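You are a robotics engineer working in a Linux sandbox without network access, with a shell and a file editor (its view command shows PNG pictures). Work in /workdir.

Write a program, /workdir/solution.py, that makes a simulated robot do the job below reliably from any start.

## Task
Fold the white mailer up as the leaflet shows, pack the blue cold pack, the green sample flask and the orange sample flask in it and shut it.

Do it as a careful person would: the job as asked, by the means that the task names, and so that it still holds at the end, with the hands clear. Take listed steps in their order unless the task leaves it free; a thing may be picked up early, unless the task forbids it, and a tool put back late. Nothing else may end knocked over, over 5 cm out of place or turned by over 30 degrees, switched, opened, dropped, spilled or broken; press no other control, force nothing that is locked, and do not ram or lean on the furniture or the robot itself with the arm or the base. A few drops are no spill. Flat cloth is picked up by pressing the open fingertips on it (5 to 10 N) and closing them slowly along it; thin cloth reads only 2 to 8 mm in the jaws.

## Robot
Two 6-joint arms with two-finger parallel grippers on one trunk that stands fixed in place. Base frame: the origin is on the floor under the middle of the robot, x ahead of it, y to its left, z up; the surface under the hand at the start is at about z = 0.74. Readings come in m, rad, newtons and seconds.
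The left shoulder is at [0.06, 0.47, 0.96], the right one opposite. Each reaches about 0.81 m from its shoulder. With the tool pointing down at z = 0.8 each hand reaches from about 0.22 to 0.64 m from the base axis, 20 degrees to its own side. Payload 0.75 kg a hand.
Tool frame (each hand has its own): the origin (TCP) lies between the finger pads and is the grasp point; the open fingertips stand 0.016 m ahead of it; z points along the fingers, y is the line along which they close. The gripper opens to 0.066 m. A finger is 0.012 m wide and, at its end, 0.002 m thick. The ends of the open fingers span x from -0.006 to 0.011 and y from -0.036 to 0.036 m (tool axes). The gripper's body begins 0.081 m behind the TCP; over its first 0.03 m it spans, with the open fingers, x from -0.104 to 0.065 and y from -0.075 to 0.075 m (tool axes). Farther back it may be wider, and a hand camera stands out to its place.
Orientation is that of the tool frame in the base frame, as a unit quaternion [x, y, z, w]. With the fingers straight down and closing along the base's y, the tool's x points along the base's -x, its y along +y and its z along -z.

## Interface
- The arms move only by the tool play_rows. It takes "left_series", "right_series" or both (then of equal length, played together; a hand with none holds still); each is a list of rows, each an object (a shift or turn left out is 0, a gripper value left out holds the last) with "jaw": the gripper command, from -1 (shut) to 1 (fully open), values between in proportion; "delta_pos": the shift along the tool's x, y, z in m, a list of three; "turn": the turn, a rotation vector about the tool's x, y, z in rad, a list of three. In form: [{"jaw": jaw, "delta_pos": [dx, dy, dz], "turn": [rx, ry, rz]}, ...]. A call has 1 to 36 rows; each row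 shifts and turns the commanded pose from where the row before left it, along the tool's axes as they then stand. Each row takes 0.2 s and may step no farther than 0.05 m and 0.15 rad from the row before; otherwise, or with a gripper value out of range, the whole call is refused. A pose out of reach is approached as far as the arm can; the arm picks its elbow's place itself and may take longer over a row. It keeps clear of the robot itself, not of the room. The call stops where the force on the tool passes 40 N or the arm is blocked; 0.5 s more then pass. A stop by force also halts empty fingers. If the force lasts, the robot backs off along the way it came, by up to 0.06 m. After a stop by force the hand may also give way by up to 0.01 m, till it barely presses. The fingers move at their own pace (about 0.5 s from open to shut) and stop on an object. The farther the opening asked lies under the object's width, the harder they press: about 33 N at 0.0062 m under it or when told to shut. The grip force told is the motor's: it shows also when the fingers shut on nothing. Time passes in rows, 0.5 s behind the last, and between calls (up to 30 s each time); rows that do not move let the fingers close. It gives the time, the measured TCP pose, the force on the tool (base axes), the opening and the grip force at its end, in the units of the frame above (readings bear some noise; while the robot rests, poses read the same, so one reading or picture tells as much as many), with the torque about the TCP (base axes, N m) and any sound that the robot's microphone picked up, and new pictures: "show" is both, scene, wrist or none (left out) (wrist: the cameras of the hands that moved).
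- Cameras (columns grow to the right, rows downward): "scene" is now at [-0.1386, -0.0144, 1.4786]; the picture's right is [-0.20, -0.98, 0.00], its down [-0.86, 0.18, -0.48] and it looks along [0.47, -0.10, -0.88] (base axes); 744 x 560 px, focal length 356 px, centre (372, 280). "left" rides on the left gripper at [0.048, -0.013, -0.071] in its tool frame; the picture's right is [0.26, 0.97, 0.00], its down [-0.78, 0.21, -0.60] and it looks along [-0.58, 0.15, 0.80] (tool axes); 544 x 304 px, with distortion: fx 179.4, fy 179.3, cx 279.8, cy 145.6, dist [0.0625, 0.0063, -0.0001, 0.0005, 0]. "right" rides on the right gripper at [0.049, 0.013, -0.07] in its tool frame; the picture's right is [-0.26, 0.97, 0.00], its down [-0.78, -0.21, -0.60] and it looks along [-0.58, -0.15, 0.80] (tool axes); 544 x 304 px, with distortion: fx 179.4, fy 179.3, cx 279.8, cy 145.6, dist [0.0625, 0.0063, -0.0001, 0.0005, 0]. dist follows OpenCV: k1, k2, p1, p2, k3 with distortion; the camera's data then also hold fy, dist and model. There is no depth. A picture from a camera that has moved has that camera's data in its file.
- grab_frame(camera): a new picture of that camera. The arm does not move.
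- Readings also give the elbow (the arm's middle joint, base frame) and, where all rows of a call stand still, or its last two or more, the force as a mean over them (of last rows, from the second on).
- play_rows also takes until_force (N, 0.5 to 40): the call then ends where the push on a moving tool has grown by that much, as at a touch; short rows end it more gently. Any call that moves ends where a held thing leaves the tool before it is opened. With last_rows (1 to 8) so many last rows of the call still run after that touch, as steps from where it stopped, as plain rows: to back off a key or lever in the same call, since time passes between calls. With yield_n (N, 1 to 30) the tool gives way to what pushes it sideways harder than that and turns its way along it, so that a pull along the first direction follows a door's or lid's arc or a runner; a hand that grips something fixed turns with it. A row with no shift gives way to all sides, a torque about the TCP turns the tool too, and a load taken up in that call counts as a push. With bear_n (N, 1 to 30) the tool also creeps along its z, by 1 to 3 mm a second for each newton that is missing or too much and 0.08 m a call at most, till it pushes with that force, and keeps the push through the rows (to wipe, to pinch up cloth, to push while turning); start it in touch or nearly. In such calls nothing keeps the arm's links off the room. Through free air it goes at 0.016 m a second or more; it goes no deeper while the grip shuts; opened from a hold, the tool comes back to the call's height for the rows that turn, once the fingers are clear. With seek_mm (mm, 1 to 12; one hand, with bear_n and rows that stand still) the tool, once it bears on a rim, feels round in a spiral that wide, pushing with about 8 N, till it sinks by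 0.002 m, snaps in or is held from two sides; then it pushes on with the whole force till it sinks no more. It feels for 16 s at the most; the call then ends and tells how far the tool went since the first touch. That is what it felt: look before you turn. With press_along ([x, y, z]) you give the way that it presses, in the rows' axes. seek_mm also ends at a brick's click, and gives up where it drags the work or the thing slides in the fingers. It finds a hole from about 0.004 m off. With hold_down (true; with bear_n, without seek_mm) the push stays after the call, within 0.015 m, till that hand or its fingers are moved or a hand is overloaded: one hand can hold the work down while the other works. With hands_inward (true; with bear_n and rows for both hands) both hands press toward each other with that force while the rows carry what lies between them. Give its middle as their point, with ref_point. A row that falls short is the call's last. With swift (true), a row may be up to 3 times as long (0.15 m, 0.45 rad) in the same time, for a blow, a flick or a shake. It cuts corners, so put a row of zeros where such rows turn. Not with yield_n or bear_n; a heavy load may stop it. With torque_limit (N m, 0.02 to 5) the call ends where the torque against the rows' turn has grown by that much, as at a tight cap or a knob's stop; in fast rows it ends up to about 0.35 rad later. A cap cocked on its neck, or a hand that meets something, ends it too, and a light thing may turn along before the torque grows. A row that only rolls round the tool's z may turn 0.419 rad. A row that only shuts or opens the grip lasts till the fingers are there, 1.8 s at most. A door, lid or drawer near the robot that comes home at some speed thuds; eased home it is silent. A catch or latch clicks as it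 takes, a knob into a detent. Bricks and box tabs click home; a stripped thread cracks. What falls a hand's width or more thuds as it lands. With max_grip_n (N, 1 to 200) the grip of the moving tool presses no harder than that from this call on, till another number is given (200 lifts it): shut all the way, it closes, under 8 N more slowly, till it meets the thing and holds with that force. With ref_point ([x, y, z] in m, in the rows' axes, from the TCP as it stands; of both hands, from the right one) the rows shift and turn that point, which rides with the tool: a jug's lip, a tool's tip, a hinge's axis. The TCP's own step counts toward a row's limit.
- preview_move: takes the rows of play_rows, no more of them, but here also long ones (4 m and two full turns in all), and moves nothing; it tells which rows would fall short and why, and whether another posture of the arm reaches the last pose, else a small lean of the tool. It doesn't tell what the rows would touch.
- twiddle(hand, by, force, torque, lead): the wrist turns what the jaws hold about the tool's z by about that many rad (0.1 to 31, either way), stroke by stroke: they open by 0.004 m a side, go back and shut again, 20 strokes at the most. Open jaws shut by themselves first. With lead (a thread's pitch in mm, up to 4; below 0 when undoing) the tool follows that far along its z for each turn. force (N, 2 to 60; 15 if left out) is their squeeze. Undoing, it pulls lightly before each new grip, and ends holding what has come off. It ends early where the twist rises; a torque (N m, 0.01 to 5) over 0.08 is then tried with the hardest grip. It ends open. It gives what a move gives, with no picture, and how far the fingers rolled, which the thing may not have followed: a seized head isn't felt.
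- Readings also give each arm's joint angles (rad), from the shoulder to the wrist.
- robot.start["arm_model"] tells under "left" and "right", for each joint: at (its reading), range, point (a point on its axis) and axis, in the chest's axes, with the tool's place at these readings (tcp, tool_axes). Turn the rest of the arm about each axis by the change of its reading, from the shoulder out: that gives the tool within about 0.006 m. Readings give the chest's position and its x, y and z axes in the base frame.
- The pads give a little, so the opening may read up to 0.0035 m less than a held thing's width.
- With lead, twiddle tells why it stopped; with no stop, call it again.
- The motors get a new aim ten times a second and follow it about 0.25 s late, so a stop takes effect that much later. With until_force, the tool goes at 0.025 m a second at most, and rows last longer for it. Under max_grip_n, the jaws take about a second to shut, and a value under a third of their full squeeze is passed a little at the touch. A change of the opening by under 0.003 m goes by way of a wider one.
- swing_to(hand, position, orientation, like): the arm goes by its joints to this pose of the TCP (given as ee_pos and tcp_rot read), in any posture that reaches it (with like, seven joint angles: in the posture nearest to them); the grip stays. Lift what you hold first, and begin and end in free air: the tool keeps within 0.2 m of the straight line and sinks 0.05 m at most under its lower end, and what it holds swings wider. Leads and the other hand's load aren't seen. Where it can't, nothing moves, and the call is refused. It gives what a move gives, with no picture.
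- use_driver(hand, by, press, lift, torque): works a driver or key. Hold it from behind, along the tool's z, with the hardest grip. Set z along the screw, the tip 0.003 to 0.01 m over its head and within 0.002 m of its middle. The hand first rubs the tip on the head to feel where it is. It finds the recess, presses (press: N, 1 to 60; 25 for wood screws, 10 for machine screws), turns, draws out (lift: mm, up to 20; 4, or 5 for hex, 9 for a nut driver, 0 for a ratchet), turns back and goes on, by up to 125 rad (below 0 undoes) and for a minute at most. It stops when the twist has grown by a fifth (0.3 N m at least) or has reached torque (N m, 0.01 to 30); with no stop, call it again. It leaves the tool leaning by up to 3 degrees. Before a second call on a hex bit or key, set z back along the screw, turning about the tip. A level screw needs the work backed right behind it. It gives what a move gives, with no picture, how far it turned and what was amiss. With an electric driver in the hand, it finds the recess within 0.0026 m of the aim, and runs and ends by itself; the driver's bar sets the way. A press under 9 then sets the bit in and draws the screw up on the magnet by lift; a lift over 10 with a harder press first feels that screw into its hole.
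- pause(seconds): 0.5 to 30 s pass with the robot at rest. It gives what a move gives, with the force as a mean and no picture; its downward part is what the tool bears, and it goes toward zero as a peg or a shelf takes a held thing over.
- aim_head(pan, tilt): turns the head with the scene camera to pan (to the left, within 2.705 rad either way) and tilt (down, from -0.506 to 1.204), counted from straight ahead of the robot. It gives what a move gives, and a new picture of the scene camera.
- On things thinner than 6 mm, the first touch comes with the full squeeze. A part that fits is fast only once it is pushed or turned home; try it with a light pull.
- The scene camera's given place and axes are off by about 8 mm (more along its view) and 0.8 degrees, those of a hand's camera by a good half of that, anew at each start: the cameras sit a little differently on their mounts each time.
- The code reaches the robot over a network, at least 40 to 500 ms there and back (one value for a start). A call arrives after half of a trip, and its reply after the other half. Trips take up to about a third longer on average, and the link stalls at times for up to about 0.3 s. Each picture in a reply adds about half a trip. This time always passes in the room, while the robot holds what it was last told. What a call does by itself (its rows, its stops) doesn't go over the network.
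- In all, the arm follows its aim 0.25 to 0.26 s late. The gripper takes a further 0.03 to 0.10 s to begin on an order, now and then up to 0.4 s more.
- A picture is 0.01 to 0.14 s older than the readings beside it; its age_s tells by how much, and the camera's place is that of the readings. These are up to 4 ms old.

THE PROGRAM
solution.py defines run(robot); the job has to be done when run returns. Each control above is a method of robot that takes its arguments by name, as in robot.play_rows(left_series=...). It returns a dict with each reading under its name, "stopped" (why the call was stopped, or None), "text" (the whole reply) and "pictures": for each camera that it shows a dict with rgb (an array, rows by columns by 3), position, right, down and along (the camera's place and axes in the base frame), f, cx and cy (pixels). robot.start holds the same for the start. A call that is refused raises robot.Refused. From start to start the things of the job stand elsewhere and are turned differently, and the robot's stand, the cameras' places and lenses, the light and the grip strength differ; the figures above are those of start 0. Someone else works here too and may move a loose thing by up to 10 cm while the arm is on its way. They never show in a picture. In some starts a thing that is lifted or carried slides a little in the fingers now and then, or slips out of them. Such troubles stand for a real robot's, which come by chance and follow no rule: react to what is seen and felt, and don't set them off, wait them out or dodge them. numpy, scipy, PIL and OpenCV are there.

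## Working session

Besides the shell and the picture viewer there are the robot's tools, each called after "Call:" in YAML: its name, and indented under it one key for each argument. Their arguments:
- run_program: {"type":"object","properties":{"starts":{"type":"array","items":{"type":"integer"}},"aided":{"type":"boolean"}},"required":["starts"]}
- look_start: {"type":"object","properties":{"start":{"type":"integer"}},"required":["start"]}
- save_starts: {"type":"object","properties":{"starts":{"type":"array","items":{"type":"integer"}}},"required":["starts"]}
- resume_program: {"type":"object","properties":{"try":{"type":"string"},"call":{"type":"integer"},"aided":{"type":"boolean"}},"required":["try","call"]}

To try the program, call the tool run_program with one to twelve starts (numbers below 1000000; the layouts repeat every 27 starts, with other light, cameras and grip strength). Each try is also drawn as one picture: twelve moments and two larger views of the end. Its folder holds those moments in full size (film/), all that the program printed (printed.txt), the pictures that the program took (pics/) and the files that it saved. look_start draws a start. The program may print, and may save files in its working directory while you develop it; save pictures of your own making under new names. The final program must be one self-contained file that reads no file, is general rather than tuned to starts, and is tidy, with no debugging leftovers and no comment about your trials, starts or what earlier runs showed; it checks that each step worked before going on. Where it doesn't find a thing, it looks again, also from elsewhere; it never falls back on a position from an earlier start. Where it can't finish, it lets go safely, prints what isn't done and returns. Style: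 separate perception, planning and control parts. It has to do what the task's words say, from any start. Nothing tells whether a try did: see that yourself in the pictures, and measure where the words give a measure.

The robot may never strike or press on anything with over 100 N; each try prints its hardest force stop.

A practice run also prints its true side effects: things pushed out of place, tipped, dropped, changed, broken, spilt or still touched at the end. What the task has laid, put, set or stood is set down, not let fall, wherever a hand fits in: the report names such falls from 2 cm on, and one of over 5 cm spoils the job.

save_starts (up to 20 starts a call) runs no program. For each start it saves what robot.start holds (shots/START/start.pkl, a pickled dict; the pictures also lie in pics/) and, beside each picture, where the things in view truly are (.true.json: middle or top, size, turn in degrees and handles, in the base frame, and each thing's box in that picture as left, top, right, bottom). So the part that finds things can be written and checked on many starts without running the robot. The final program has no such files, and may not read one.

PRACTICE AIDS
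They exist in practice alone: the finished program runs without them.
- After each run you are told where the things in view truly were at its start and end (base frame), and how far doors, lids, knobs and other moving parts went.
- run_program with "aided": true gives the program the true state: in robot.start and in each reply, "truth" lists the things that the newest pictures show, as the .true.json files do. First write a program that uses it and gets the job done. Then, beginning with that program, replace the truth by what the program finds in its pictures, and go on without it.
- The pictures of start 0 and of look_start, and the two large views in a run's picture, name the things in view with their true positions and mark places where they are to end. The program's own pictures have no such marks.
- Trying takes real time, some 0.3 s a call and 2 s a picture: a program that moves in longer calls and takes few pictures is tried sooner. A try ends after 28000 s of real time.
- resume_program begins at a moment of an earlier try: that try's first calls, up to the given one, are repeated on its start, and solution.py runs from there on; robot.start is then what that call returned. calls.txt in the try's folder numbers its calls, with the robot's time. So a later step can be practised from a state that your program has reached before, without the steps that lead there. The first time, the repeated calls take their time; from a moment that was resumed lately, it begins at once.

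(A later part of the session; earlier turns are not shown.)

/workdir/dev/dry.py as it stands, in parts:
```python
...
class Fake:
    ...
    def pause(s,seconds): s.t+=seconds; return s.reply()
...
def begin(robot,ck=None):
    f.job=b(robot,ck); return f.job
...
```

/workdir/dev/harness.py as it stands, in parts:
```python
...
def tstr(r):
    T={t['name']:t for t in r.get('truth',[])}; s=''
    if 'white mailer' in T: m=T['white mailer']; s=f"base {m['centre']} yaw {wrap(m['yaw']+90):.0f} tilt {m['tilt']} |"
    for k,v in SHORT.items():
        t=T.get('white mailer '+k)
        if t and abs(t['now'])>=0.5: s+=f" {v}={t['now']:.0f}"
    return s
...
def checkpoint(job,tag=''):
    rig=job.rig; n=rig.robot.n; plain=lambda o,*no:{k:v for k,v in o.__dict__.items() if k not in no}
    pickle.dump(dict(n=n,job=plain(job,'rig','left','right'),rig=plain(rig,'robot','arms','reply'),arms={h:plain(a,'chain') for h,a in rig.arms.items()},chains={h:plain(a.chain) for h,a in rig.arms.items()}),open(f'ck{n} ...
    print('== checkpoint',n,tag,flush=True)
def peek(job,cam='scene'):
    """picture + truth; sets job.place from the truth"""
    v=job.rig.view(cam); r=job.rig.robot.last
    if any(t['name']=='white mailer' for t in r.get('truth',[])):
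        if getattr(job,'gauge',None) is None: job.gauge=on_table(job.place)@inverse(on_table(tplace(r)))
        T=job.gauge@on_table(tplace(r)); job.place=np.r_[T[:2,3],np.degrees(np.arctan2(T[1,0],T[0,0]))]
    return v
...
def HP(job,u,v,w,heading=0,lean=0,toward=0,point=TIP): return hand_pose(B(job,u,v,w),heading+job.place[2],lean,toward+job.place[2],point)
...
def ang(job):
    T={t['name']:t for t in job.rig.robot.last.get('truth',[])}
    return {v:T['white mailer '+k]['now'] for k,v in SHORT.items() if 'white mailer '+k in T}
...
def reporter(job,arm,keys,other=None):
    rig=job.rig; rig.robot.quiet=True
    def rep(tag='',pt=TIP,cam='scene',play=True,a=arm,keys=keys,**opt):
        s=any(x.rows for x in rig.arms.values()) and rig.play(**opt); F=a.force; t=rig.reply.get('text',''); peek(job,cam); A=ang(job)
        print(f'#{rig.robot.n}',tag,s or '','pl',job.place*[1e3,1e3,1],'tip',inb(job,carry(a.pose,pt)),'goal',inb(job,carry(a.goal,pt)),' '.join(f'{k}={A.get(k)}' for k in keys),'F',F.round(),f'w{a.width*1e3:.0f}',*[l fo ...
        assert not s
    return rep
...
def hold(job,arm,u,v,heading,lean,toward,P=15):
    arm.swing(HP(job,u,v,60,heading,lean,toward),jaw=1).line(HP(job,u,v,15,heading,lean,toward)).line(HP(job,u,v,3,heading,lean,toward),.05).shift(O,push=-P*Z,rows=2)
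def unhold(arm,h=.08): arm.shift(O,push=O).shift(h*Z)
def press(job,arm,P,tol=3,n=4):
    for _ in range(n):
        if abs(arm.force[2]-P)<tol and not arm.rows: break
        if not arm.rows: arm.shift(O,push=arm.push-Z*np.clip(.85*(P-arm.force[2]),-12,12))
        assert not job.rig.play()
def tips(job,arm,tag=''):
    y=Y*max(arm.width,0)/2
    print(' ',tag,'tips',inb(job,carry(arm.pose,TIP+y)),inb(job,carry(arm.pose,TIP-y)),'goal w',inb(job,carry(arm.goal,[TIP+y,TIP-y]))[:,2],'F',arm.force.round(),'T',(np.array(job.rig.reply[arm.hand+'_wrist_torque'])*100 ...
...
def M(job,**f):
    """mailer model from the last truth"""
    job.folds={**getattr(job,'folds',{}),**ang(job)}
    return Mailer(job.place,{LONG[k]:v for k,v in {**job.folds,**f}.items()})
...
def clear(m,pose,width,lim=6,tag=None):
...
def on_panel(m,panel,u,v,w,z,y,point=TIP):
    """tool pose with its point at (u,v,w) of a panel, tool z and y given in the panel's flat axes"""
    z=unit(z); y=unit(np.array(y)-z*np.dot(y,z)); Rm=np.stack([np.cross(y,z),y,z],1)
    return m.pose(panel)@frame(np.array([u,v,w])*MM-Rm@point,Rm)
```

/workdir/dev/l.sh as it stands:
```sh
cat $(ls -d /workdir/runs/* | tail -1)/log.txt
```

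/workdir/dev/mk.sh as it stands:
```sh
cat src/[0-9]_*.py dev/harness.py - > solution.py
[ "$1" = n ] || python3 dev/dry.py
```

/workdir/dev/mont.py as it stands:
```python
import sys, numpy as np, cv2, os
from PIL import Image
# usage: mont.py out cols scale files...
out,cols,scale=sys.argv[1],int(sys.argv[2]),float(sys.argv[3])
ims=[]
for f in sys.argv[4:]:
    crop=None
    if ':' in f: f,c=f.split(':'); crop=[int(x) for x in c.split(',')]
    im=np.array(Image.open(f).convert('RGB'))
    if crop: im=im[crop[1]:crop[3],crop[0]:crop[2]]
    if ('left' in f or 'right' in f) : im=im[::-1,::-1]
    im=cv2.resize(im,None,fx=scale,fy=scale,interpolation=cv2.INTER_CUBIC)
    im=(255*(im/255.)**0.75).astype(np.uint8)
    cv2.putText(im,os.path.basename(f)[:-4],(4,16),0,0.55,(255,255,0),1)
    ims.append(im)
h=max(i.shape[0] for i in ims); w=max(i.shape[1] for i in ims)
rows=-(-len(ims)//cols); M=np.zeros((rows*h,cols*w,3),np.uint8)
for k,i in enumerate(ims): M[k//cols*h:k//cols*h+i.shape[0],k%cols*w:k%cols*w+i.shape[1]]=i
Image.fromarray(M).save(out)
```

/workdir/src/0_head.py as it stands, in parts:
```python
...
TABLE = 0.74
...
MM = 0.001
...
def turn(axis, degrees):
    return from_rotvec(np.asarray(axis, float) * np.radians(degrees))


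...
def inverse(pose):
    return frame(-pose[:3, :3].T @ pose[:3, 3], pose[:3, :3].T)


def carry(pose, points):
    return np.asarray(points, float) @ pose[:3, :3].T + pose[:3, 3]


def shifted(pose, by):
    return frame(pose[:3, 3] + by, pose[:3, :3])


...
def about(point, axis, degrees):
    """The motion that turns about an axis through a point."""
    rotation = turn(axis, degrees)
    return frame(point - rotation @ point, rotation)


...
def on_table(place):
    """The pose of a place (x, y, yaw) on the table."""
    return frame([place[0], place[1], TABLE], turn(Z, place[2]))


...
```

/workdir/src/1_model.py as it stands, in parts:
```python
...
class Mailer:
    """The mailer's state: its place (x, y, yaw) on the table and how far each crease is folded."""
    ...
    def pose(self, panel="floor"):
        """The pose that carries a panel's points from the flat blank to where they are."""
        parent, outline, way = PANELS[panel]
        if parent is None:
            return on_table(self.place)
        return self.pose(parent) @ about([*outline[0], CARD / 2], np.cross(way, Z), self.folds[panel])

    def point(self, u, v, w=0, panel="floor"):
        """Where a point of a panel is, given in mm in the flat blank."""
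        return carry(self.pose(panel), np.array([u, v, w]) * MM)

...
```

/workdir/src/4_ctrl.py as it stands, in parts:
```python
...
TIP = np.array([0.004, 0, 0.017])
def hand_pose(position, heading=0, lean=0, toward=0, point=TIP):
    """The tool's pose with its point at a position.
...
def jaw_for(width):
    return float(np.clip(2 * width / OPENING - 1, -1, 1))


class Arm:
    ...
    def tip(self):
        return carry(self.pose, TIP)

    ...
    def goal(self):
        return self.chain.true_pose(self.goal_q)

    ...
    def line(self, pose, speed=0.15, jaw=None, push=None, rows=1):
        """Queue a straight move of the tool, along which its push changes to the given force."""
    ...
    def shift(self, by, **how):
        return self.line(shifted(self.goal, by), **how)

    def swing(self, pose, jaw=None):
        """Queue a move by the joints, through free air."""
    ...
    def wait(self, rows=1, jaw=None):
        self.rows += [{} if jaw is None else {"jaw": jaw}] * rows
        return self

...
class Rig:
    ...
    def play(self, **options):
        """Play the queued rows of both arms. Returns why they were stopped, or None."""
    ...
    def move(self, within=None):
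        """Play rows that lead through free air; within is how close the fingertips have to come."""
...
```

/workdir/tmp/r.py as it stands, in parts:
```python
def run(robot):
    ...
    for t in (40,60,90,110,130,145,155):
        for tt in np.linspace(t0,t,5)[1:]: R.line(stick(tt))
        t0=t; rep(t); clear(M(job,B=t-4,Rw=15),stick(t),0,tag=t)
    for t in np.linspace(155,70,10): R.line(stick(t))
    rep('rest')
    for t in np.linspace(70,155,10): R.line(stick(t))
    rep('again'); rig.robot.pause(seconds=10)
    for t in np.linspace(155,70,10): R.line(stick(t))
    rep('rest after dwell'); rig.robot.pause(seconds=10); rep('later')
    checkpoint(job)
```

View /workdir/tmp/blank.png

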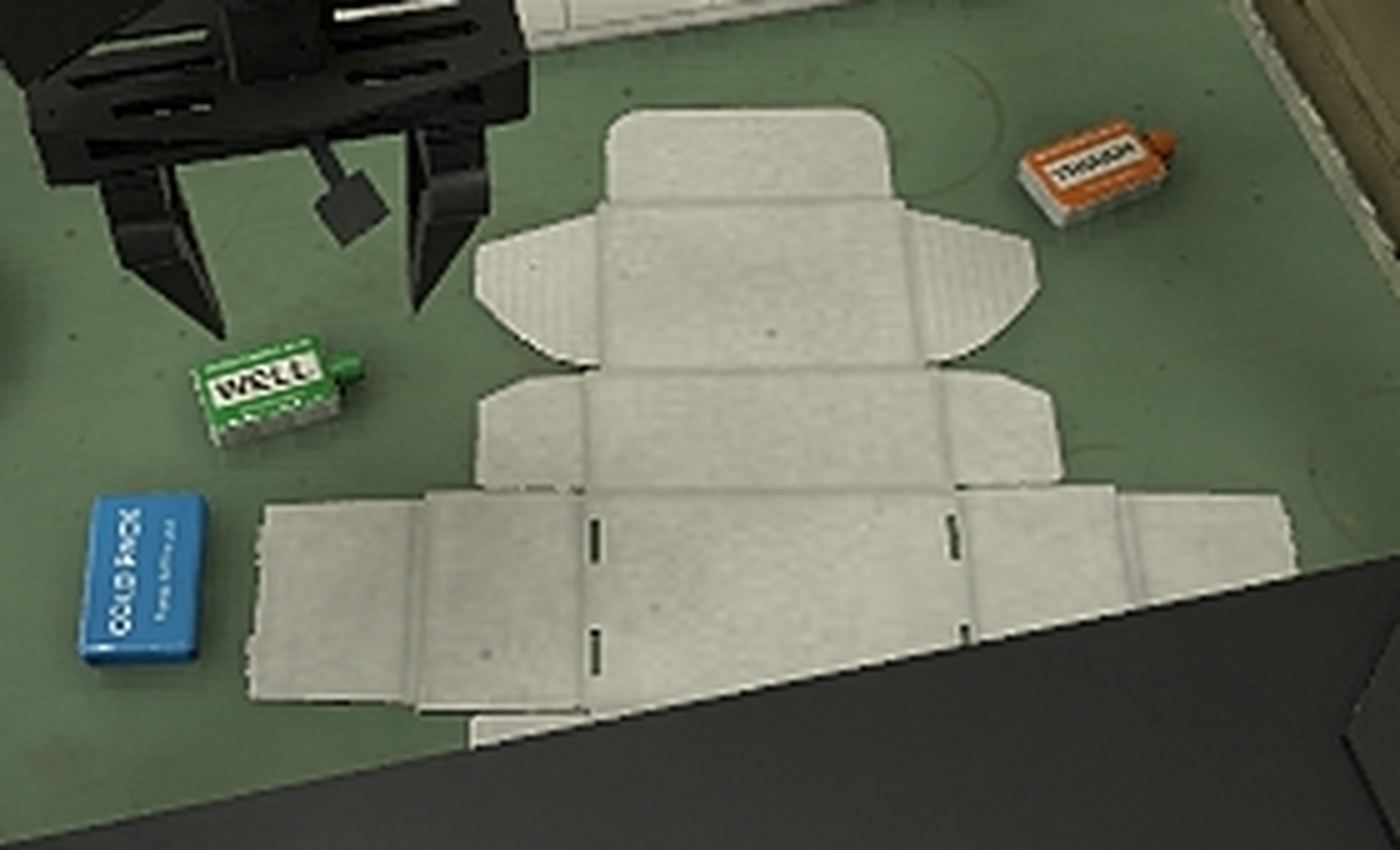

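```bash
cd /workdir; sh dev/mk.sh <<'E'
def run(robot):
    job=begin(robot,'/workdir/runs/014_start13/ck25.pkl'); rig=job.rig; L,R=job.left,job.right
    peek(job)
    for a,s,u in ((L,1,32),(L,1,-32)):
        rep=reporter(job,a,('Lo','Lt','Li'))
        at=lambda v,w: HP(job,u,s*v,w,-90,0,0)
        a.swing(at(262,40),jaw=jaw_for(.046)).line(at(262,6)); rig.move(within=.002); rep('over',cam='left')
        a.line(at(262,0),.04); press(job,a,3,3); tips(job,a)
        a.line(at(248,0),.03); rep('in',cam='left'); tips(job,a)
        a.wait(3,jaw=-1); rep('shut',cam='left'); tips(job,a)
        a.shift(O,push=O).shift(.03*Z,speed=.05); rep('lift',cam='left')
        a.shift(-.028*Z,speed=.05).wait(2,jaw=1).shift(.05*Z); rep('off')
E
```

```text
dry ok, sim s 21
```

Call:
resume_program:
  try: "014_start13"
  call: 25
  aided: true

```text
start 13: the program ran to its end; ended at 87 s after 30 calls; force stops 0; side effects: none; picture: runs/045_start13/film.png
truly, at the start (base frame, m): white mailer middle [0.295, -0.243, 0.741], turned -92.0 degrees; blue cold pack middle [0.355, 0.093, 0.748], turned 11.0 degrees; white mailer inside top [0.299, -0.243, 0.743], turned -92.0 degrees; green sample flask middle [0.508, -0.024, 0.749], turned -65.0 degrees; orange sample flask middle [0.545, -0.453, 0.749], turned -124.0 degrees; white mailer right back ear middle [0.386, -0.362, 0.741], turned to 0.0 degrees (shut 90.0, open 0.0); white mailer right lid wing middle [0.482, -0.359, 0.741], turned to 0.0 degrees (shut 90.0, open 0.0); white mailer left inner wall middle [0.303, -0.031, 0.741], turned to 0.0 degrees (shut 90.0, open 0.0); white mailer left wall top middle [0.301, -0.071, 0.741], turned to 0.0 degrees (shut 90.0, open 0.0); white mailer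 left outer wall middle [0.3, -0.112, 0.741], turned to -0.0 degrees (shut 90.0, open 0.0); white mailer right wall top middle [0.289, -0.414, 0.741], turned to 0.0 degrees (shut 90.0, open 0.0); white mailer right outer wall middle [0.291, -0.374, 0.741], turned to -0.0 degrees (shut 90.0, open 0.0); white mailer right inner wall middle [0.288, -0.455, 0.741], turned to 0.0 degrees (shut 90.0, open 0.0); white mailer back wall middle [0.392, -0.246, 0.741], turned to -0.0 degrees (shut 90.0, open 0.0); white mailer lid middle [0.487, -0.249, 0.741], turned to -0.0 degrees (shut 90.0, open 0.0); white mailer left front ear middle [0.204, -0.123, 0.741], turned to -0.0 degrees (shut 90.0, open 0.0)
truly, at the end (base frame, m): white mailer middle [0.303, -0.271, 0.742], turned -90.0 degrees; blue cold pack middle [0.313, 0.124, 0.748], turned 12.0 degrees; white mailer inside top [0.307, -0.271, 0.743], turned -90.0 degrees; green sample flask middle [0.508, -0.024, 0.749], turned -65.0 degrees; orange sample flask middle [0.545, -0.453, 0.749], turned -124.0 degrees; white mailer left inner wall middle [0.303, -0.059, 0.742], turned to -0.0 degrees (shut 90.0, open 0.0); white mailer left wall top middle [0.303, -0.099, 0.742], turned to -0.0 degrees (shut 90.0, open 0.0); white mailer left outer wall middle [0.303, -0.14, 0.742], turned to 0.0 degrees (shut 90.0, open 0.0); white mailer left front ear middle [0.208, -0.154, 0.742], turned to 0.0 degrees (shut 90.0, open 0.0); white mailer left back ear middle [0.398, -0.154, 0.742], turned to 0.0 degrees (shut 90.0, open 0.0); white mailer right wall top middle [0.303, -0.443, 0.742], turned to 0.0 degrees (shut 90.0, open 0.0); white mailer right inner wall middle [0.304, -0.483, 0.742], turned to 0.0 degrees (shut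 90.0, open 0.0); white mailer right outer wall middle [0.303, -0.402, 0.742], turned to -0.0 degrees (shut 90.0, open 0.0); white mailer right back ear middle [0.399, -0.387, 0.742], turned to 0.0 degrees (shut 90.0, open 0.0); white mailer right lid wing middle [0.494, -0.38, 0.742], turned to 0.0 degrees (shut 90.0, open 0.0); yellow cream spout middle [0.291, 0.262, 0.76], turned -55.0 degrees
truly, parts that move: white mailer right back ear turns from 90 (shut) to 0 (open) degrees: 0 at the start, 0 to 0 on the way, 0 at the end; white mailer right lid wing turns from 90 (shut) to 0 (open) degrees: 0 at the start, 0 to 0 on the way, 0 at the end; white mailer left inner wall turns from 90 (shut) to 0 (open) degrees: 0 at the start, 0 to 0 on the way, -0 at the end; white mailer left wall top turns from 90 (shut) to 0 (open) degrees: 0 at the start, 0 to 0 on the way, -0 at the end; white mailer left outer wall turns from 90 (shut) to 0 (open) degrees: -0 at the start, -0 to -0 on the way, 0 at the end; white mailer right wall top turns from 90 (shut) to 0 (open) degrees: 0 at the start, 0 to 0 on the way, 0 at the end; white mailer right outer wall turns from 90 (shut) to 0 (open) degrees: -0 at the start, -0 to -0 on the way, -0 at the end; white mailer right inner wall turns from 90 (shut) to 0 (open) degrees: 0 at the start, 0 to 0 on the way, 0 at the end
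```

```bash
cd /workdir; sh dev/l.sh | cut -c1-220; d=$(ls -d runs/* | tail -1); ls $d/pics/*left.png; python3 dev/mont.py tmp/a.png 2 1.3 $(ls $d/pics/*left.png | head -4)
```

```text
#26 t0 grab scene base [0.295, -0.243, 0.741] yaw -2 tilt 0 | 
#32 over  pl [ 300.6 -241.1   -1.8] tip [ 33.2 261.2   8.4] goal [ 31.9 261.7   6. ] Lo=-0.0 Lt=0.0 Li=0.0 F [-0.  2. -4.] w46
   tips [ 57.8 257.2   8.6] [ 11.7 257.2   8. ] goal w [0. 0.] F [ 2. -2.  3.] T [15. -3.  7.] push [0. 0. 0.] w46.1
#35 in  pl [ 300.6 -241.1   -1.8] tip [ 32.6 246.    5. ] goal [ 32. 248.  -0.] Lo=-0.0 Lt=0.0 Li=0.0 F [-7. 13.  2.] w46
   tips [ 55.6 245.8   5.1] [  9.5 246.2   5. ] goal w [ 0. -0.] F [-7. 13.  2.] T [ -6. -13. -17.] push [0. 0. 0.] w46.1
#37 shut  pl [ 300.6 -241.1   -1.8] tip [ 32.1 245.8   5.1] goal [ 32. 248.  -0.] Lo=-0.0 Lt=0.0 Li=0.0 F [-8. 13.  2.] w0
   tips [ 32.1 245.8   5.1] [ 32.1 245.8   5.1] goal w [-0. -0.] F [-8. 13.  2.] T [-11.   1.  -6.] push [0. 0. 0.] w0.0
#39 lift  pl [ 300.6 -241.1   -1.8] tip [ 31.  247.4  29.9] goal [ 32. 248.  30.] Lo=-0.0 Lt=0.0 Li=0.0 F [ 1.  0. -5.] w0
#41 off  pl [ 300.6 -241.1   -1.8] tip [ 31.1 246.   52.2] goal [ 32. 248.  52.] Lo=-0.0 Lt=0.0 Li=0.0 F [ 1. -2. -5.] w66
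#46 over  pl [ 300.6 -241.    -1.7] tip [-31.4 261.7   5.6] goal [-31.6 262.    6. ] Lo=-0.0 Lt=0.0 Li=0.0 F [-4. 10.  3.] w46
   tips [ -8.9 260.1   1.2] [-54.4 260.3   1.1] goal w [0. 0.] F [ 2. -2.  3.] T [ 15.  -4. -13.] push [0. 0. 0.] w45.5
#49 in  pl [ 301.6 -246.3   -1.8] tip [-33.  253.3   0.4] goal [-33.4 253.2  -0. ] Lo=0.0 Lt=-0.0 Li=-0.0 F [-4. 12.  3.] w46
   tips [-10.3 253.3   0.3] [-55.8 253.3   0.5] goal w [ 0. -0.] F [-4. 12.  3.] T [ -6.  -8. -12.] push [0. 0. 0.] w45.5
#51 shut  pl [ 308.6 -269.     0.1] tip [-32.8 275.7   0.5] goal [-32.2 276.8  -0. ] Lo=0.0 Lt=-0.0 Li=-0.0 F [-5. 12.  2.] w0
   tips [-32.8 275.7   0.5] [-32.8 275.7   0.5] goal w [-0. -0.] F [-5. 12.  2.] T [-13.   2.  -7.] push [0. 0. 0.] w0.0
#53 lift  pl [ 308.6 -269.     0.1] tip [-33.2 275.2  28. ] goal [-32.2 276.8  30. ] Lo=0.0 Lt=-0.0 Li=-0.0 F [ 2. -6. -5.] w0
#55 off  pl [ 308.6 -269.     0.1] tip [-34.  277.   48.7] goal [-32.2 276.8  52. ] Lo=0.0 Lt=-0.0 Li=-0.0 F [-0. -0. -5.] w66
runs/045_start13/pics/042_left.png
runs/045_start13/pics/045_left.png
runs/045_start13/pics/048_left.png
runs/045_start13/pics/050_left.png
runs/045_start13/pics/057_left.png
runs/045_start13/pics/061_left.png
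runs/045_start13/pics/063_left.png
runs/045_start13/pics/066_left.png
```

View /workdir/tmp/a.png

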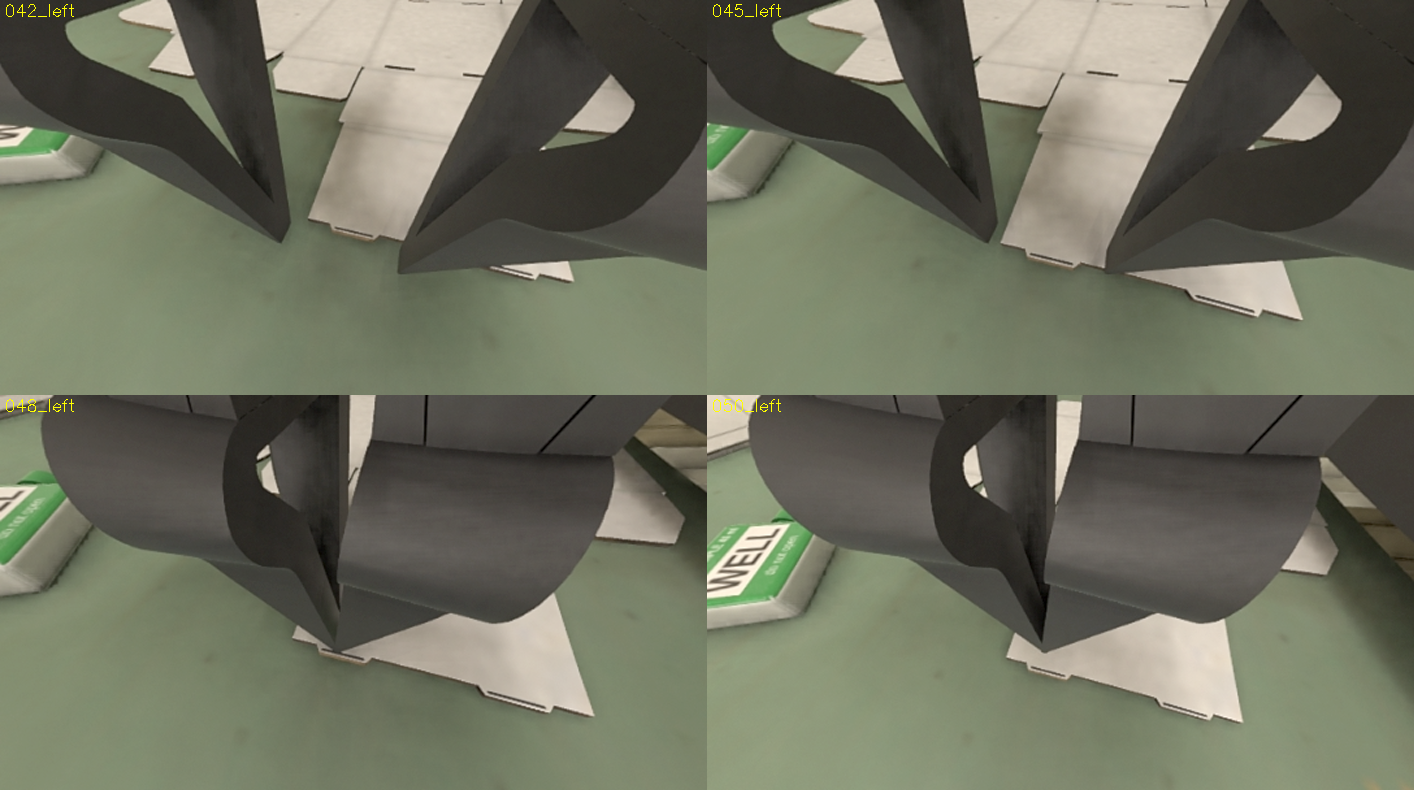

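```bash
cd /workdir; cat >> dev/harness.py <<'E'
def flick(job,a,s,C,angles,rep,lean=10,P=9,deg=4,follow=0,u=0):
    """friction lift of a side wing (s=+1 left); the other hand holds"""
    rig=job.rig; out=TIP+s*Y*.033; D=-s*on_table(job.place)[:3,1]; place=job.place.copy()
    def at(t,r=155.5,w=0):
        p=Mailer(place,{('left' if s>0 else 'right')+' outer':t}).point(u,s*(93+r),w,('left' if s>0 else 'right')+' outer')
        return hand_pose(p,place[2],lean-follow*t,place[2]-s*90,out)
    a.swing(at(0,162,40),jaw=1).line(at(0,162,6)); rig.move(within=.003); a.pushing_point=out
    a.line(at(0,162,0),.04).shift(O,push=-4*Z); press(job,a,P,2.5); floor=carry(a.pose,out)[2]-TABLE
    a.line(at(0,155.5,floor*1e3),.04,push=a.push+D*(C+3)); rep('at edge',out); t0=0
    for t in angles:
        for tt in np.linspace(t0,t,int(abs(t-t0)/deg)+2)[1:]:
            a.line(at(tt,155.5,floor*1e3),push=turn(np.cross(D,Z),-tt)@D*C)
        t0=t; rep(t,out)
    return at
E
sh dev/mk.sh <<'E'
def run(robot):
    job=begin(robot,'/workdir/runs/014_start13/ck25.pkl'); rig=job.rig; L,R=job.left,job.right
    peek(job); rep=reporter(job,L,('Lo','Lt','Li'))
    hold(job,R,0,-20,90,0,0); press(job,R,22); rep('held',a=R)
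    for C in (4,6,9):
        at=flick(job,L,1,C,(5,10,15,22,30,40,50),rep)
        L.shift(O,push=O).line(at(45,175)).line(at(45,220)); rep('off')
        if ang(job).get('Lo',0)>8: break
    rig.robot.pause(seconds=5); rep('later')
    checkpoint(job)
E
grep -v "^#" tmp/dry/log.txt | cut -c1-200
```

```text
dry ok, sim s 55
== checkpoint 94 
```

Call:
resume_program:
  try: "014_start13"
  call: 25
  aided: true

```text
start 13: the program ran to its end; ended at 105 s after 47 calls; force stops 0; side effects: sample box is still touched; picture: runs/046_start13/film.png
truly, at the start (base frame, m): white mailer middle [0.295, -0.243, 0.741], turned -92.0 degrees; blue cold pack middle [0.355, 0.093, 0.748], turned 11.0 degrees; white mailer inside top [0.299, -0.243, 0.743], turned -92.0 degrees; green sample flask middle [0.508, -0.024, 0.749], turned -65.0 degrees; orange sample flask middle [0.545, -0.453, 0.749], turned -124.0 degrees; white mailer right back ear middle [0.386, -0.362, 0.741], turned to 0.0 degrees (shut 90.0, open 0.0); white mailer right lid wing middle [0.482, -0.359, 0.741], turned to 0.0 degrees (shut 90.0, open 0.0); white mailer left inner wall middle [0.303, -0.031, 0.741], turned to 0.0 degrees (shut 90.0, open 0.0); white mailer left wall top middle [0.301, -0.071, 0.741], turned to 0.0 degrees (shut 90.0, open 0.0); white mailer left outer wall middle [0.3, -0.112, 0.741], turned to -0.0 degrees (shut 90.0, open 0.0); white mailer right wall top middle [0.289, -0.414, 0.741], turned to 0.0 degrees (shut 90.0, open 0.0); white mailer right outer wall middle [0.291, -0.374, 0.741], turned to -0.0 degrees (shut 90.0, open 0.0); white mailer right inner wall middle [0.288, -0.455, 0.741], turned to 0.0 degrees (shut 90.0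, open 0.0); white mailer back wall middle [0.392, -0.246, 0.741], turned to -0.0 degrees (shut 90.0, open 0.0); white mailer lid middle [0.487, -0.249, 0.741], turned to -0.0 degrees (shut 90.0, open 0.0); white mailer left front ear middle [0.204, -0.123, 0.741], turned to -0.0 degrees (shut 90.0, open 0.0)
truly, at the end (base frame, m): white mailer middle [0.295, -0.244, 0.741], turned -92.0 degrees; blue cold pack middle [0.355, 0.093, 0.748], turned 11.0 degrees; white mailer inside top [0.299, -0.244, 0.743], turned -92.0 degrees; green sample flask middle [0.508, -0.024, 0.749], turned -65.0 degrees; orange sample flask middle [0.545, -0.453, 0.749], turned -124.0 degrees; white mailer back wall middle [0.392, -0.247, 0.741], turned to 0.0 degrees (shut 90.0, open 0.0); white mailer front wall middle [0.199, -0.241, 0.742], turned to 0.2 degrees (shut 90.0, open 0.0); white mailer right outer wall middle [0.291, -0.375, 0.742], turned to 0.2 degrees (shut 90.0, open 0.0); white mailer right back ear middle [0.386, -0.363, 0.742], turned to 0.0 degrees (shut 90.0, open 0.0); white mailer right front ear middle [0.196, -0.357, 0.742], turned to 0.0 degrees (shut 90.0, open 0.0); white mailer left outer wall middle [0.299, -0.114, 0.749], turned to 11.3 degrees (shut 90.0, open 0.0); white mailer left inner wall middle [0.302, -0.035, 0.766], turned to 0.1 degrees (shut 90.0, open 0.0); white mailer right wall top middle [0.289, -0.416, 0.742], turned to -0.0 degrees (shut 90.0, open 0.0); white mailer left back ear middle [0.394, -0.131, 0.742], turned to 0.0 degrees (shut 90.0, open 0.0); white mailer left front ear middle [0.204, -0.124, 0.742], turned to 0.0 degrees (shut 90.0, open 0.0); white mailer left wall top middle [0.3, -0.074, 0.757], turned to 1.9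 degrees (shut 90.0, open 0.0)
truly, parts that move: white mailer right back ear turns from 90 (shut) to 0 (open) degrees: 0 at the start, 0 to 0 on the way, 0 at the end; white mailer right lid wing turns from 90 (shut) to 0 (open) degrees: 0 at the start, 0 to 0 on the way, 0 at the end; white mailer left inner wall turns from 90 (shut) to 0 (open) degrees: 0 at the start, -0.2 to 14.6 on the way, 0.1 at the end; white mailer left wall top turns from 90 (shut) to 0 (open) degrees: 0 at the start, -0.1 to 15.4 on the way, 1.9 at the end; white mailer left outer wall turns from 90 (shut) to 0 (open) degrees: -0 at the start, -0 to 39.3 on the way, 11.3 at the end; white mailer right wall top turns from 90 (shut) to 0 (open) degrees: 0 at the start, 0 to 0 on the way, -0 at the end; white mailer right outer wall turns from 90 (shut) to 0 (open) degrees: -0 at the start, -0 to 0.2 on the way, 0.2 at the end; white mailer right inner wall turns from 90 (shut) to 0 (open) degrees: 0 at the start, 0 to 0 on the way, 0 at the end
```

```bash
cd /workdir; sh dev/l.sh | cut -c1-220
```

```text
#26 t0 grab scene base [0.295, -0.243, 0.741] yaw -2 tilt 0 | 
#30 held  pl [ 300.6 -241.1   -1.8] tip [  1.7 -22.9   1.5] goal [  0.  -20.2   3. ] Lo=0.0 Lt=-0.0 Li=None F [ 0. -1. 22.] w66
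#34 at edge  pl [ 300.6 -241.3   -1.8] tip [ -5.6 245.7  -0.6] goal [ -0.  248.7  -1. ] Lo=0.1 Lt=-0.0 Li=-0.1 F [-6. 26. 11.] w66
#36 5  pl [ 300.6 -241.3   -1.8] tip [ -5.6 245.9   6. ] goal [ -0.1 248.4  12.6] Lo=1.8 Lt=0.9 Li=0.7 F [ 1.  5. -5.] w66
#38 10  pl [ 300.6 -241.3   -1.8] tip [ -5.6 244.2  19.8] goal [ -0.1 246.8  26.1] Lo=2.8 Lt=5.0 Li=4.9 F [ 2.  5. -6.] w66
#40 15  pl [ 300.6 -241.3   -1.8] tip [ -5.6 240.8  32.8] goal [ -0.  244.   39.4] Lo=4.5 Lt=8.5 Li=8.2 F [ 1.  6. -5.] w66
#42 22  pl [ 300.6 -241.3   -1.8] tip [-16.5 227.1  52.4] goal [ -0.  238.3  57.5] Lo=0.4 Lt=0.1 Li=0.2 F [-0.  1. -5.] w66
#44 30  pl [ 300.6 -241.3   -1.8] tip [-14.1 220.1  71.1] goal [ -0.  229.1  77.1] Lo=0.4 Lt=0.1 Li=0.2 F [-2.  6. -3.] w66
#46 40  pl [ 300.6 -241.3   -1.8] tip [-12.5 205.6  95.8] goal [ -0.  213.9  99.6] Lo=0.4 Lt=0.1 Li=0.2 F [-6. 15. -0.] w66
#48 50  pl [ 300.6 -241.3   -1.8] tip [-11.3 189.3 113.6] goal [ -0. 195. 119.] Lo=0.4 Lt=0.1 Li=0.2 F [-8. 17. -0.] w66
#50 off  pl [ 300.6 -241.3   -1.8] tip [ -0.5 217.7 158.2] goal [ -0.  217.3 161.7] Lo=0.4 Lt=0.1 Li=0.2 F [  7. -13.   1.] w66
#54 at edge  pl [ 300.6 -242.3   -1.8] tip [ -6.  245.9  -0.4] goal [ -0.  249.5  -0.9] Lo=0.7 Lt=-0.1 Li=-0.2 F [-6. 32. 13.] w66
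#56 5  pl [ 300.6 -242.3   -1.8] tip [ -6.2 245.8   5. ] goal [ -0.1 249.2  12.6] Lo=2.8 Lt=-0.1 Li=-0.2 F [ 4.  7. -6.] w66
#58 10  pl [ 300.6 -242.3   -1.8] tip [ -6.  243.6  19.2] goal [ -0.1 247.6  26.1] Lo=0.0 Lt=8.1 Li=8.1 F [ 2.  9. -5.] w66
#60 15  pl [ 300.6 -242.3   -1.8] tip [ -6.3 238.3  34.8] goal [ -0.  244.8  39.4] Lo=1.6 Lt=13.1 Li=12.9 F [ 3.  6. -5.] w66
#62 22  pl [ 300.6 -242.3   -1.8] tip [-10.7 230.6  51.5] goal [ -0.  239.1  57.5] Lo=7.5 Lt=15.4 Li=14.6 F [ 2.  5. -4.] w66
#64 30  pl [ 300.6 -242.3   -1.8] tip [-14.6 217.7  74.9] goal [ -0.  229.9  77.2] Lo=19.1 Lt=15.0 Li=12.5 F [-1.  8. -1.] w66
#66 40  pl [ 300.6 -242.3   -1.8] tip [-14.5 204.2  94.2] goal [ -0.  214.7  99.6] Lo=29.5 Lt=14.1 Li=11.1 F [-6. 16.  0.] w66
#68 50  pl [ 300.6 -242.3   -1.8] tip [-14.4 188.  110.7] goal [ -0.  195.8 119.1] Lo=39.3 Lt=13.1 Li=10.2 F [-7. 18. -1.] w66
#70 off  pl [ 300.6 -242.3   -1.8] tip [ -0.6 219.  157.3] goal [ -0.  218.1 161.7] Lo=11.3 Lt=1.9 Li=0.1 F [  7. -14.   1.] w66
#72 later  pl [ 300.6 -242.3   -1.8] tip [ -0.6 219.  157.3] goal [ -0.  218.1 161.7] Lo=11.3 Lt=1.9 Li=0.1 F [  7. -14.   1.] w66
== checkpoint 72 
```

```bash
cd /workdir; cat >> dev/harness.py <<'E'
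def corner(job,a,s,rep,g=16,inset=5,N=20,P=9):
    """pinch the back corner of an inner wall between its side edge and the tab"""
    rig=job.rig; place=job.place.copy(); m=Mailer(place)
    at=lambda dv,w: hand_pose(m.point(37.5,s*(250+dv),w),place[2]-s*(90+g))
    a.swing(at(5,40),jaw=jaw_for(.056)).line(at(5,6)); rig.move(within=.002)
    a.line(at(5,0),.04).shift(O,push=-4*Z); press(job,a,P,2.5); floor=(a.tip[2]-TABLE)*1e3; tips(job,a,'down')
    a.line(at(-inset,floor),.03,push=a.push-s*4*m.pose()[:3,1]); rep('in',cam=a.hand); tips(job,a)
    a.wait(3,jaw=-1); rep('shut',cam=a.hand,max_grip_n=N); tips(job,a)
    return a.width>.025
E
sh dev/mk.sh <<'E'
def run(robot):
    job=begin(robot,'/workdir/runs/014_start13/ck25.pkl'); rig=job.rig; L,R=job.left,job.right
    peek(job)
    for g,N in ((16,12),(16,25),(24,20)):
        a=L; rep=reporter(job,a,('Lo','Lt','Li'))
        ok=corner(job,a,1,rep,g,N=N)
        a.shift(O,push=O).shift(.03*Z,speed=.05); rep('lift',cam='left')
        if ok:
            a.shift(.06*Z,speed=.05); rep('lift'); print(tstr(rig.robot.last))
            a.shift(-.06*Z+.02*Y,speed=.05); rep('lower'); print(tstr(rig.robot.last))
        a.shift(-.028*Z,speed=.05).wait(2,jaw=jaw_for(.056)).shift(.05*Z); rep('off',max_grip_n=200)
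E
```

```text
dry ok, sim s 35
```

Call:
resume_program:
  try: "014_start13"
  call: 25
  aided: true

```text
start 13: the program crashed; ended at 71 s after 11 calls; force stops 0; side effects: none; picture: runs/047_start13/film.png
truly, at the start (base frame, m): white mailer middle [0.295, -0.243, 0.741], turned -92.0 degrees; blue cold pack middle [0.355, 0.093, 0.748], turned 11.0 degrees; white mailer inside top [0.299, -0.243, 0.743], turned -92.0 degrees; green sample flask middle [0.508, -0.024, 0.749], turned -65.0 degrees; orange sample flask middle [0.545, -0.453, 0.749], turned -124.0 degrees; white mailer right back ear middle [0.386, -0.362, 0.741], turned to 0.0 degrees (shut 90.0, open 0.0); white mailer right lid wing middle [0.482, -0.359, 0.741], turned to 0.0 degrees (shut 90.0, open 0.0); white mailer left inner wall middle [0.303, -0.031, 0.741], turned to 0.0 degrees (shut 90.0, open 0.0); white mailer left wall top middle [0.301, -0.071, 0.741], turned to 0.0 degrees (shut 90.0, open 0.0); white mailer left outer wall middle [0.3, -0.112, 0.741], turned to -0.0 degrees (shut 90.0, open 0.0); white mailer right wall top middle [0.289, -0.414, 0.741], turned to 0.0 degrees (shut 90.0, open 0.0); white mailer right outer wall middle [0.291, -0.374, 0.741], turned to -0.0 degrees (shut 90.0, open 0.0); white mailer right inner wall middle [0.288, -0.455, 0.741], turned to 0.0 degrees (shut 90.0, open 0.0); white mailer back wall middle [0.392, -0.246, 0.741], turned to -0.0 degrees (shut 90.0, open 0.0); white mailer lid middle [0.487, -0.249, 0.741], turned to -0.0 degrees (shut 90.0, open 0.0); white mailer left front ear middle [0.204, -0.123, 0.741], turned to -0.0 degrees (shut 90.0, open 0.0)
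truly, at the end (base frame, m): white mailer middle [0.292, -0.253, 0.742], turned -90.0 degrees; blue cold pack middle [0.355, 0.093, 0.748], turned 11.0 degrees; white mailer inside top [0.296, -0.253, 0.743], turned -90.0 degrees; green sample flask middle [0.508, -0.024, 0.749], turned -65.0 degrees; orange sample flask middle [0.545, -0.453, 0.749], turned -124.0 degrees; white mailer left inner wall middle [0.292, -0.041, 0.742], turned to 0.2 degrees (shut 90.0, open 0.0); white mailer left wall top middle [0.292, -0.081, 0.742], turned to 0.2 degrees (shut 90.0, open 0.0); white mailer left outer wall middle [0.292, -0.122, 0.742], turned to 0.1 degrees (shut 90.0, open 0.0); white mailer left back ear middle [0.387, -0.136, 0.742], turned to -0.1 degrees (shut 90.0, open 0.0); white mailer left front ear middle [0.197, -0.136, 0.742], turned to -0.0 degrees (shut 90.0, open 0.0); white mailer left lid wing middle [0.483, -0.142, 0.742], turned to 0.0 degrees (shut 90.0, open 0.0); white mailer right inner wall middle [0.293, -0.465, 0.744], turned to 1.1 degrees (shut 90.0, open 0.0); white mailer right wall top middle [0.293, -0.424, 0.742], turned to 1.0 degrees (shut 90.0, open 0.0); white mailer right back ear middle [0.388, -0.369, 0.742], turned to 0.2 degrees (shut 90.0, open 0.0); white mailer right outer wall middle [0.292, -0.384, 0.742], turned to 0.3 degrees (shut 90.0, open 0.0); white mailer back wall middle [0.389, -0.252, 0.742], turned to 0.0 degrees (shut 90.0, open 0.0)
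truly, parts that move: white mailer right back ear turns from 90 (shut) to 0 (open) degrees: 0 at the start, 0 to 0.2 on the way, 0.2 at the end; white mailer right lid wing turns from 90 (shut) to 0 (open) degrees: 0 at the start, 0 to 0 on the way, 0 at the end; white mailer left inner wall turns from 90 (shut) to 0 (open) degrees: 0 at the start, 0 to 0.2 on the way, 0.2 at the end; white mailer left wall top turns from 90 (shut) to 0 (open) degrees: 0 at the start, 0 to 0.2 on the way, 0.2 at the end; white mailer left outer wall turns from 90 (shut) to 0 (open) degrees: -0 at the start, -0 to 2 on the way, 0.1 at the end; white mailer right wall top turns from 90 (shut) to 0 (open) degrees: 0 at the start, 0 to 1 on the way, 1 at the end; white mailer right outer wall turns from 90 (shut) to 0 (open) degrees: -0 at the start, -0 to 1.7 on the way, 0.3 at the end; white mailer right inner wall turns from 90 (shut) to 0 (open) degrees: 0 at the start, 0 to 1.1 on the way, 1.1 at the end
Traceback (most recent call last):
  File "solution.py", line 902, in run
    a.shift(.06*Z,speed=.05); rep('lift'); print(tstr(rig.robot.last))
                              ~~~^^^^^^^^
  File "solution.py", line 790, in rep
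    assert not s
           ^^^^^
AssertionError
```

```bash
cd /workdir; sh dev/l.sh | cut -c1-200; d=$(ls -d runs/* | tail -1); python3 dev/mont.py tmp/a.png 3 1 $(ls $d/pics/*left.png | head -6)
```

```text
#26 t0 grab scene base [0.295, -0.243, 0.741] yaw -2 tilt 0 | 
  down tips [ 62.8 248.8  -1.5] [  9.5 264.1  -1.2] goal w [0. 0.] F [-6. 10.  8.] T [-20. -20.  -7.] push [ 0.  0. -4.] w55.4
#30 in  pl [ 300.9 -245.4   -1.5] tip [ 37.5 247.1  -1. ] goal [ 38.4 248.9  -1.3] Lo=0.0 Lt=-0.0 Li=-0.0 F [-4. 17. 11.] w56
   tips [ 64.6 240.2  -1.4] [ 10.5 254.   -0.6] goal w [-1.3 -1.3] F [-4. 17. 11.] T [ 17. -23.  22.] push [-0. -4. -4.] w55.8
#32 shut  pl [ 300.4 -258.    -0.2] tip [ 35.9 249.   -1. ] goal [ 44.4 260.5  -1.3] Lo=-0.0 Lt=0.0 Li=-0.0 F [-2.  8.  6.] w34
   tips [ 52.3 244.   -1.1] [ 19.4 254.   -0.9] goal w [-1.3 -1.3] F [-2.  8.  6.] T [13.  6.  3.] push [-0. -4. -4.] w34.4
#34 lift  pl [ 300.6 -249.4   -0.6] tip [ 36.7 249.1  23.4] goal [ 42.6 252.2  28.7] Lo=2.0 Lt=-0.0 Li=-0.0 F [ 4. -8. -5.] w34
#36 lift stopped in row 6 (left hand): the held thing left the tool; the commanded pose is now the measured one pl [ 297.6 -250.8    0.2] tip [ 44.  250.2  71.4] goal [ 44.  250.2  71.4] Lo=0.1 Lt=0.2
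```

View /workdir/tmp/a.png

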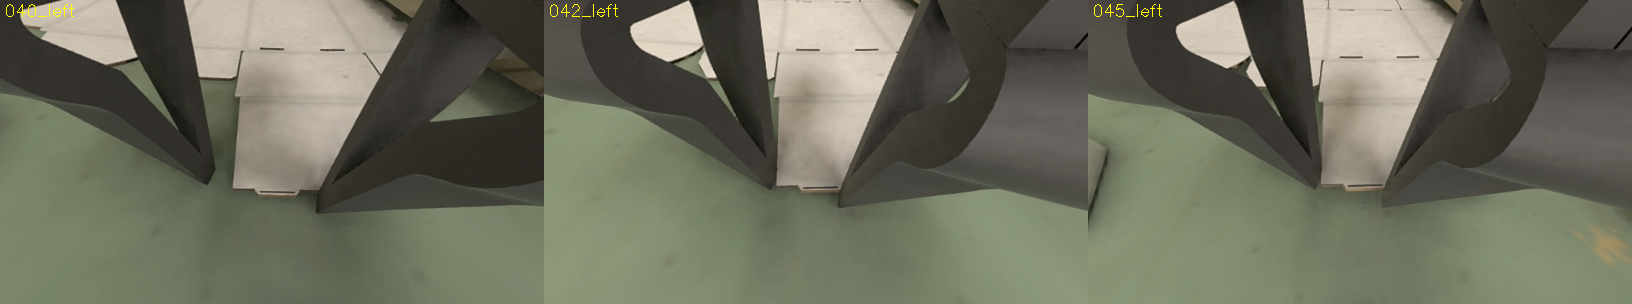

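```bash
cd /workdir; python3 - <<'E'
s=open('dev/harness.py').read()
s=s[:s.index('def flick(')]
s+='''
def SD(s): return 'left' if s>0 else 'right'
def bent(job,s,t,o=0): return Mailer(job.place,{SD(s)+' top':t/2,SD(s)+' inner':t/2,SD(s)+' outer':o})
def stroke1(job,a,s,rep,C=12,angles=(10,20,35,50,65,75),lean=10,P=9,u=13,side=3,deg=5):
    out=TIP+s*Y*.033; pl=job.place.copy(); T=on_table(pl); U,V=T[:3,0],T[:3,1]*s
    def at(t,v=248.5,w=0,u=u): return hand_pose(bent(job,s,t).point(u,s*v,w,SD(s)+' inner'),pl[2],lean,pl[2]-s*90,out)
    a.swing(at(0,255,40,u-7),jaw=1).line(at(0,255,6,u-7)); job.rig.move(within=.003); a.pushing_point=out
    a.line(at(0,255,0,u-7),.04).shift(O,push=-4*Z); press(job,a,P,2.5); floor=(carry(a.pose,out)[2]-TABLE)*1e3
    a.line(at(0,248.5,floor,u-7),.04,push=a.push-V*C).line(at(0,248.5,floor,u+3),.04,push=a.push+U*(side+2)); rep('at edge',out); t0=0
    for t in angles:
        for tt in np.linspace(t0,t,int(abs(t-t0)/deg)+2)[1:]:
            r=np.radians(tt); a.line(at(tt,248.5,floor,u+3),push=-C*(V*np.cos(r)+Z*np.sin(r))+U*side)
        t0=t; rep(t,out)
    a.line(at(t,255,0,u),push=O).line(at(t,280,0,u)); a.pushing_point=TIP; rep('off',out)
def stroke2(job,a,s,rep,t0,top=120,lean=25,C=6):
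    out=TIP+s*Y*.033; pl=job.place.copy(); T=on_table(pl); V=T[:3,1]*s; E=lambda t: bent(job,s,t).point(0,s*248.5,0,SD(s)+' inner')
    pose=lambda p: hand_pose(p,pl[2],lean,pl[2]-s*90,out); z=pose(O)[:3,2]; l=min(.016,(E(t0)[2]-TABLE-.001)/-z[2])
    a.line(pose(E(t0)+z*l+V*.015+Z*.06)).line(pose(E(t0)+z*l+V*.012)); job.rig.move(within=.003); a.pushing_point=out
    a.line(pose(E(t0)+z*l),.05,push=-V*C); rep('at edge',out)
    for t in (50,90,top):
        for tt in np.linspace(t0,t,int(abs(t-t0)/8)+2)[1:]: a.line(pose(E(tt)+z*l),push=-V*np.interp(tt,(40,80),(C,2)))
        t0=t; rep(t,out)
    for tt in np.linspace(top,45,7)[1:]: a.line(pose(E(tt)+z*l),push=O)
    a.pushing_point=TIP; rep('back',out)
def pinch(job,a,m,panel,u,v,z,y,depth=45,width=.04,swing=True):
    g=on_panel(m,panel,u,v,1.5,z,y); pre=shifted(g,-depth*MM*g[:3,2])
    (a.swing if swing else a.line)(pre,jaw=jaw_for(width)); a.line(g,.1); job.rig.move(within=.004); a.wait(2,jaw=-1); assert not job.rig.play(max_grip_n=200)
    return g
def stickB(job,t,back=0,rr=None):
    a=np.radians(np.interp(t,(20,60,90,120,150),(-10,10,30,50,70))); r=np.interp(t,(60,120),(225,160)); v=np.interp(t,(60,120),(-50,-30))
    m=Mailer(job.place,{'back':t}); z=np.array([0,np.cos(a),np.sin(a)]); P=m.pose('back')
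    return on_panel(m,'back',59+r,v-back,-8,z,P[:3,:3].T@-(on_table(job.place)[:3,0]))
'''
open('dev/harness.py','w').write(s)
E
sh dev/mk.sh <<'E'
def run(robot):
    job=begin(robot,'/workdir/runs/014_start13/ck25.pkl'); rig=job.rig; L,R=job.left,job.right; DRY='DRY' in globals()
    peek(job); rep=reporter(job,L,('Lo','Lt','Li'))
    hold(job,R,10,-20,90,0,0); press(job,R,24); rep('held',a=R)
    for C in (12,9):
        stroke1(job,L,1,rep,C); A=ang(job); t=A.get('Lt',6)+A.get('Li',6)+2*A.get('Lo',0)
        if t>7: break
    stroke2(job,L,1,rep,t); A=ang(job); t=A.get('Lt',26)+A.get('Li',26)
    L.shift(.05*Z); unhold(R); rep('free')
    checkpoint(job)
    g=pinch(job,L,bent(job,1,max(t,50)),'left inner',0,222,(0,-1,0),-Z,swing=False); rep('pinched')
    rel=inverse(on_table(job.place))@g; goal=np.array([.30,-.225,0]); T=on_table(goal)
    L.shift(.01*Z).line(shifted(T@rel,.01*Z)).line(T@rel); rep('moved'); print(tstr(rig.robot.last))
    L.line(T@about(np.array([-.134,0,0]),Y,-16)@rel,.08); rep('presented'); print(tstr(rig.robot.last),[t['centre'] for t in rig.robot.last.get('truth',[]) if 'flap' in t['name']])
    job.place=goal; rep=reporter(job,R,('B','lid','flap','Lo'))
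    R.swing(shifted(stickB(job,15,70),.03*Z),jaw=-1).line(stickB(job,15,60)).line(stickB(job,15)); rig.move()
    L.line(T@about(np.array([-.134,0,0]),Y,-8)@rel,.08).wait(2,jaw=jaw_for(.04)); L.shift(-.05*L.goal[:3,2]); rep('laid'); print(tstr(rig.robot.last))
    job.place=goal; hold(job,L,-10,60,-90,38,-90); press(job,L,18); rep('held',a=L); t0=15
    for t in (35,55,72,'move',90,110,130,145,155):
        if t=='move':
            L.shift(O,push=O).shift(.03*Z).line(HP(job,5,150,50,-90,28,-90)).line(HP(job,5,150,3,-90,28,-90),.08).shift(O,push=-15*Z); press(job,L,20); rep('held',a=L); continue
        for tt in np.linspace(t0,t,5)[1:]: R.line(stickB(job,tt))
        t0=t; rep(t); clear(M(job,B=t-4),L.goal,.066,tag=t)
    for t in np.linspace(155,70,10): R.line(stickB(job,t))
    rep('rest')
    for t in np.linspace(70,155,10): R.line(stickB(job,t))
    rep('again'); rig.robot.pause(seconds=10)
    for t in np.linspace(155,70,10): R.line(stickB(job,t))
    rep('rest after dwell')
    checkpoint(job)
E
grep -v "^#" tmp/dry/log.txt | cut -c1-200
```

```text
dry ok, sim s 88
== checkpoint 61 

 []

   clear 35 f+/table -0; f+/floor -1; f-/table -0; f-/floor -1
   clear 55 f+/table -0; f+/floor -1; f-/table -0; f-/floor -1
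   clear 72 f+/table -0; f+/floor -1; f-/table -0; f-/floor -1
   clear 90 f+/table 1; f+/left outer -1; f-/table 1; f-/left outer -1
   clear 110 f+/table 1; f+/left back ear 4; f+/left outer -1; f-/table 1; f-/left outer -1; mount/left wing -1
   clear 130 f+/table 1; f+/left back ear 3; f+/left outer -1; f-/table 1; f-/left outer -1
   clear 145 f+/table 1; f+/left back ear 2; f+/left outer -1; f-/table 1; f-/left outer -1
   clear 155 f+/table 1; f+/left back ear 2; f+/left outer -1; f-/table 1; f-/left wing 6; f-/left outer -1
== checkpoint 100 
```

```bash
cd /workdir; sed -n '/^def run/,$p' solution.py | sed 's/L.shift(O,push=O).shift(.03\*Z).line(HP(job,5,150,50,-90,28,-90)).line(HP(job,5,150,3,-90,28,-90),.08)/L.shift(O,push=O).shift(.03*Z).line(HP(job,-10,160,90,-90,28,-90)).swing(HP(job,-10,160,90,90,28,-90)).line(HP(job,-10,150,40,90,28,-90)).line(HP(job,-10,150,3,90,28,-90),.08)/' > tmp/r.py; sh dev/mk.sh < tmp/r.py; grep -v "^#" tmp/dry/log.txt | cut -c1-200 | tail -7
```

```text
dry ok, sim s 94
   clear 72 f+/table -0; f+/floor -1; f-/table -0; f-/floor -1
   clear 90 f+/table 1; f+/left outer -1; f-/table 1; f-/left outer -1
   clear 110 f+/table 1; f+/left outer -1; f-/table 1; f-/left outer -1
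   clear 130 f+/table 1; f+/left outer -1; f-/table 1; f-/left outer -1; cube/left wing -1
   clear 145 f+/table 1; f+/left outer -1; f-/table 1; f-/left back ear 5; f-/left outer -1
   clear 155 f+/table 1; f+/left outer -1; f-/table 1; f-/left back ear 4; f-/left outer -1
== checkpoint 101 
```

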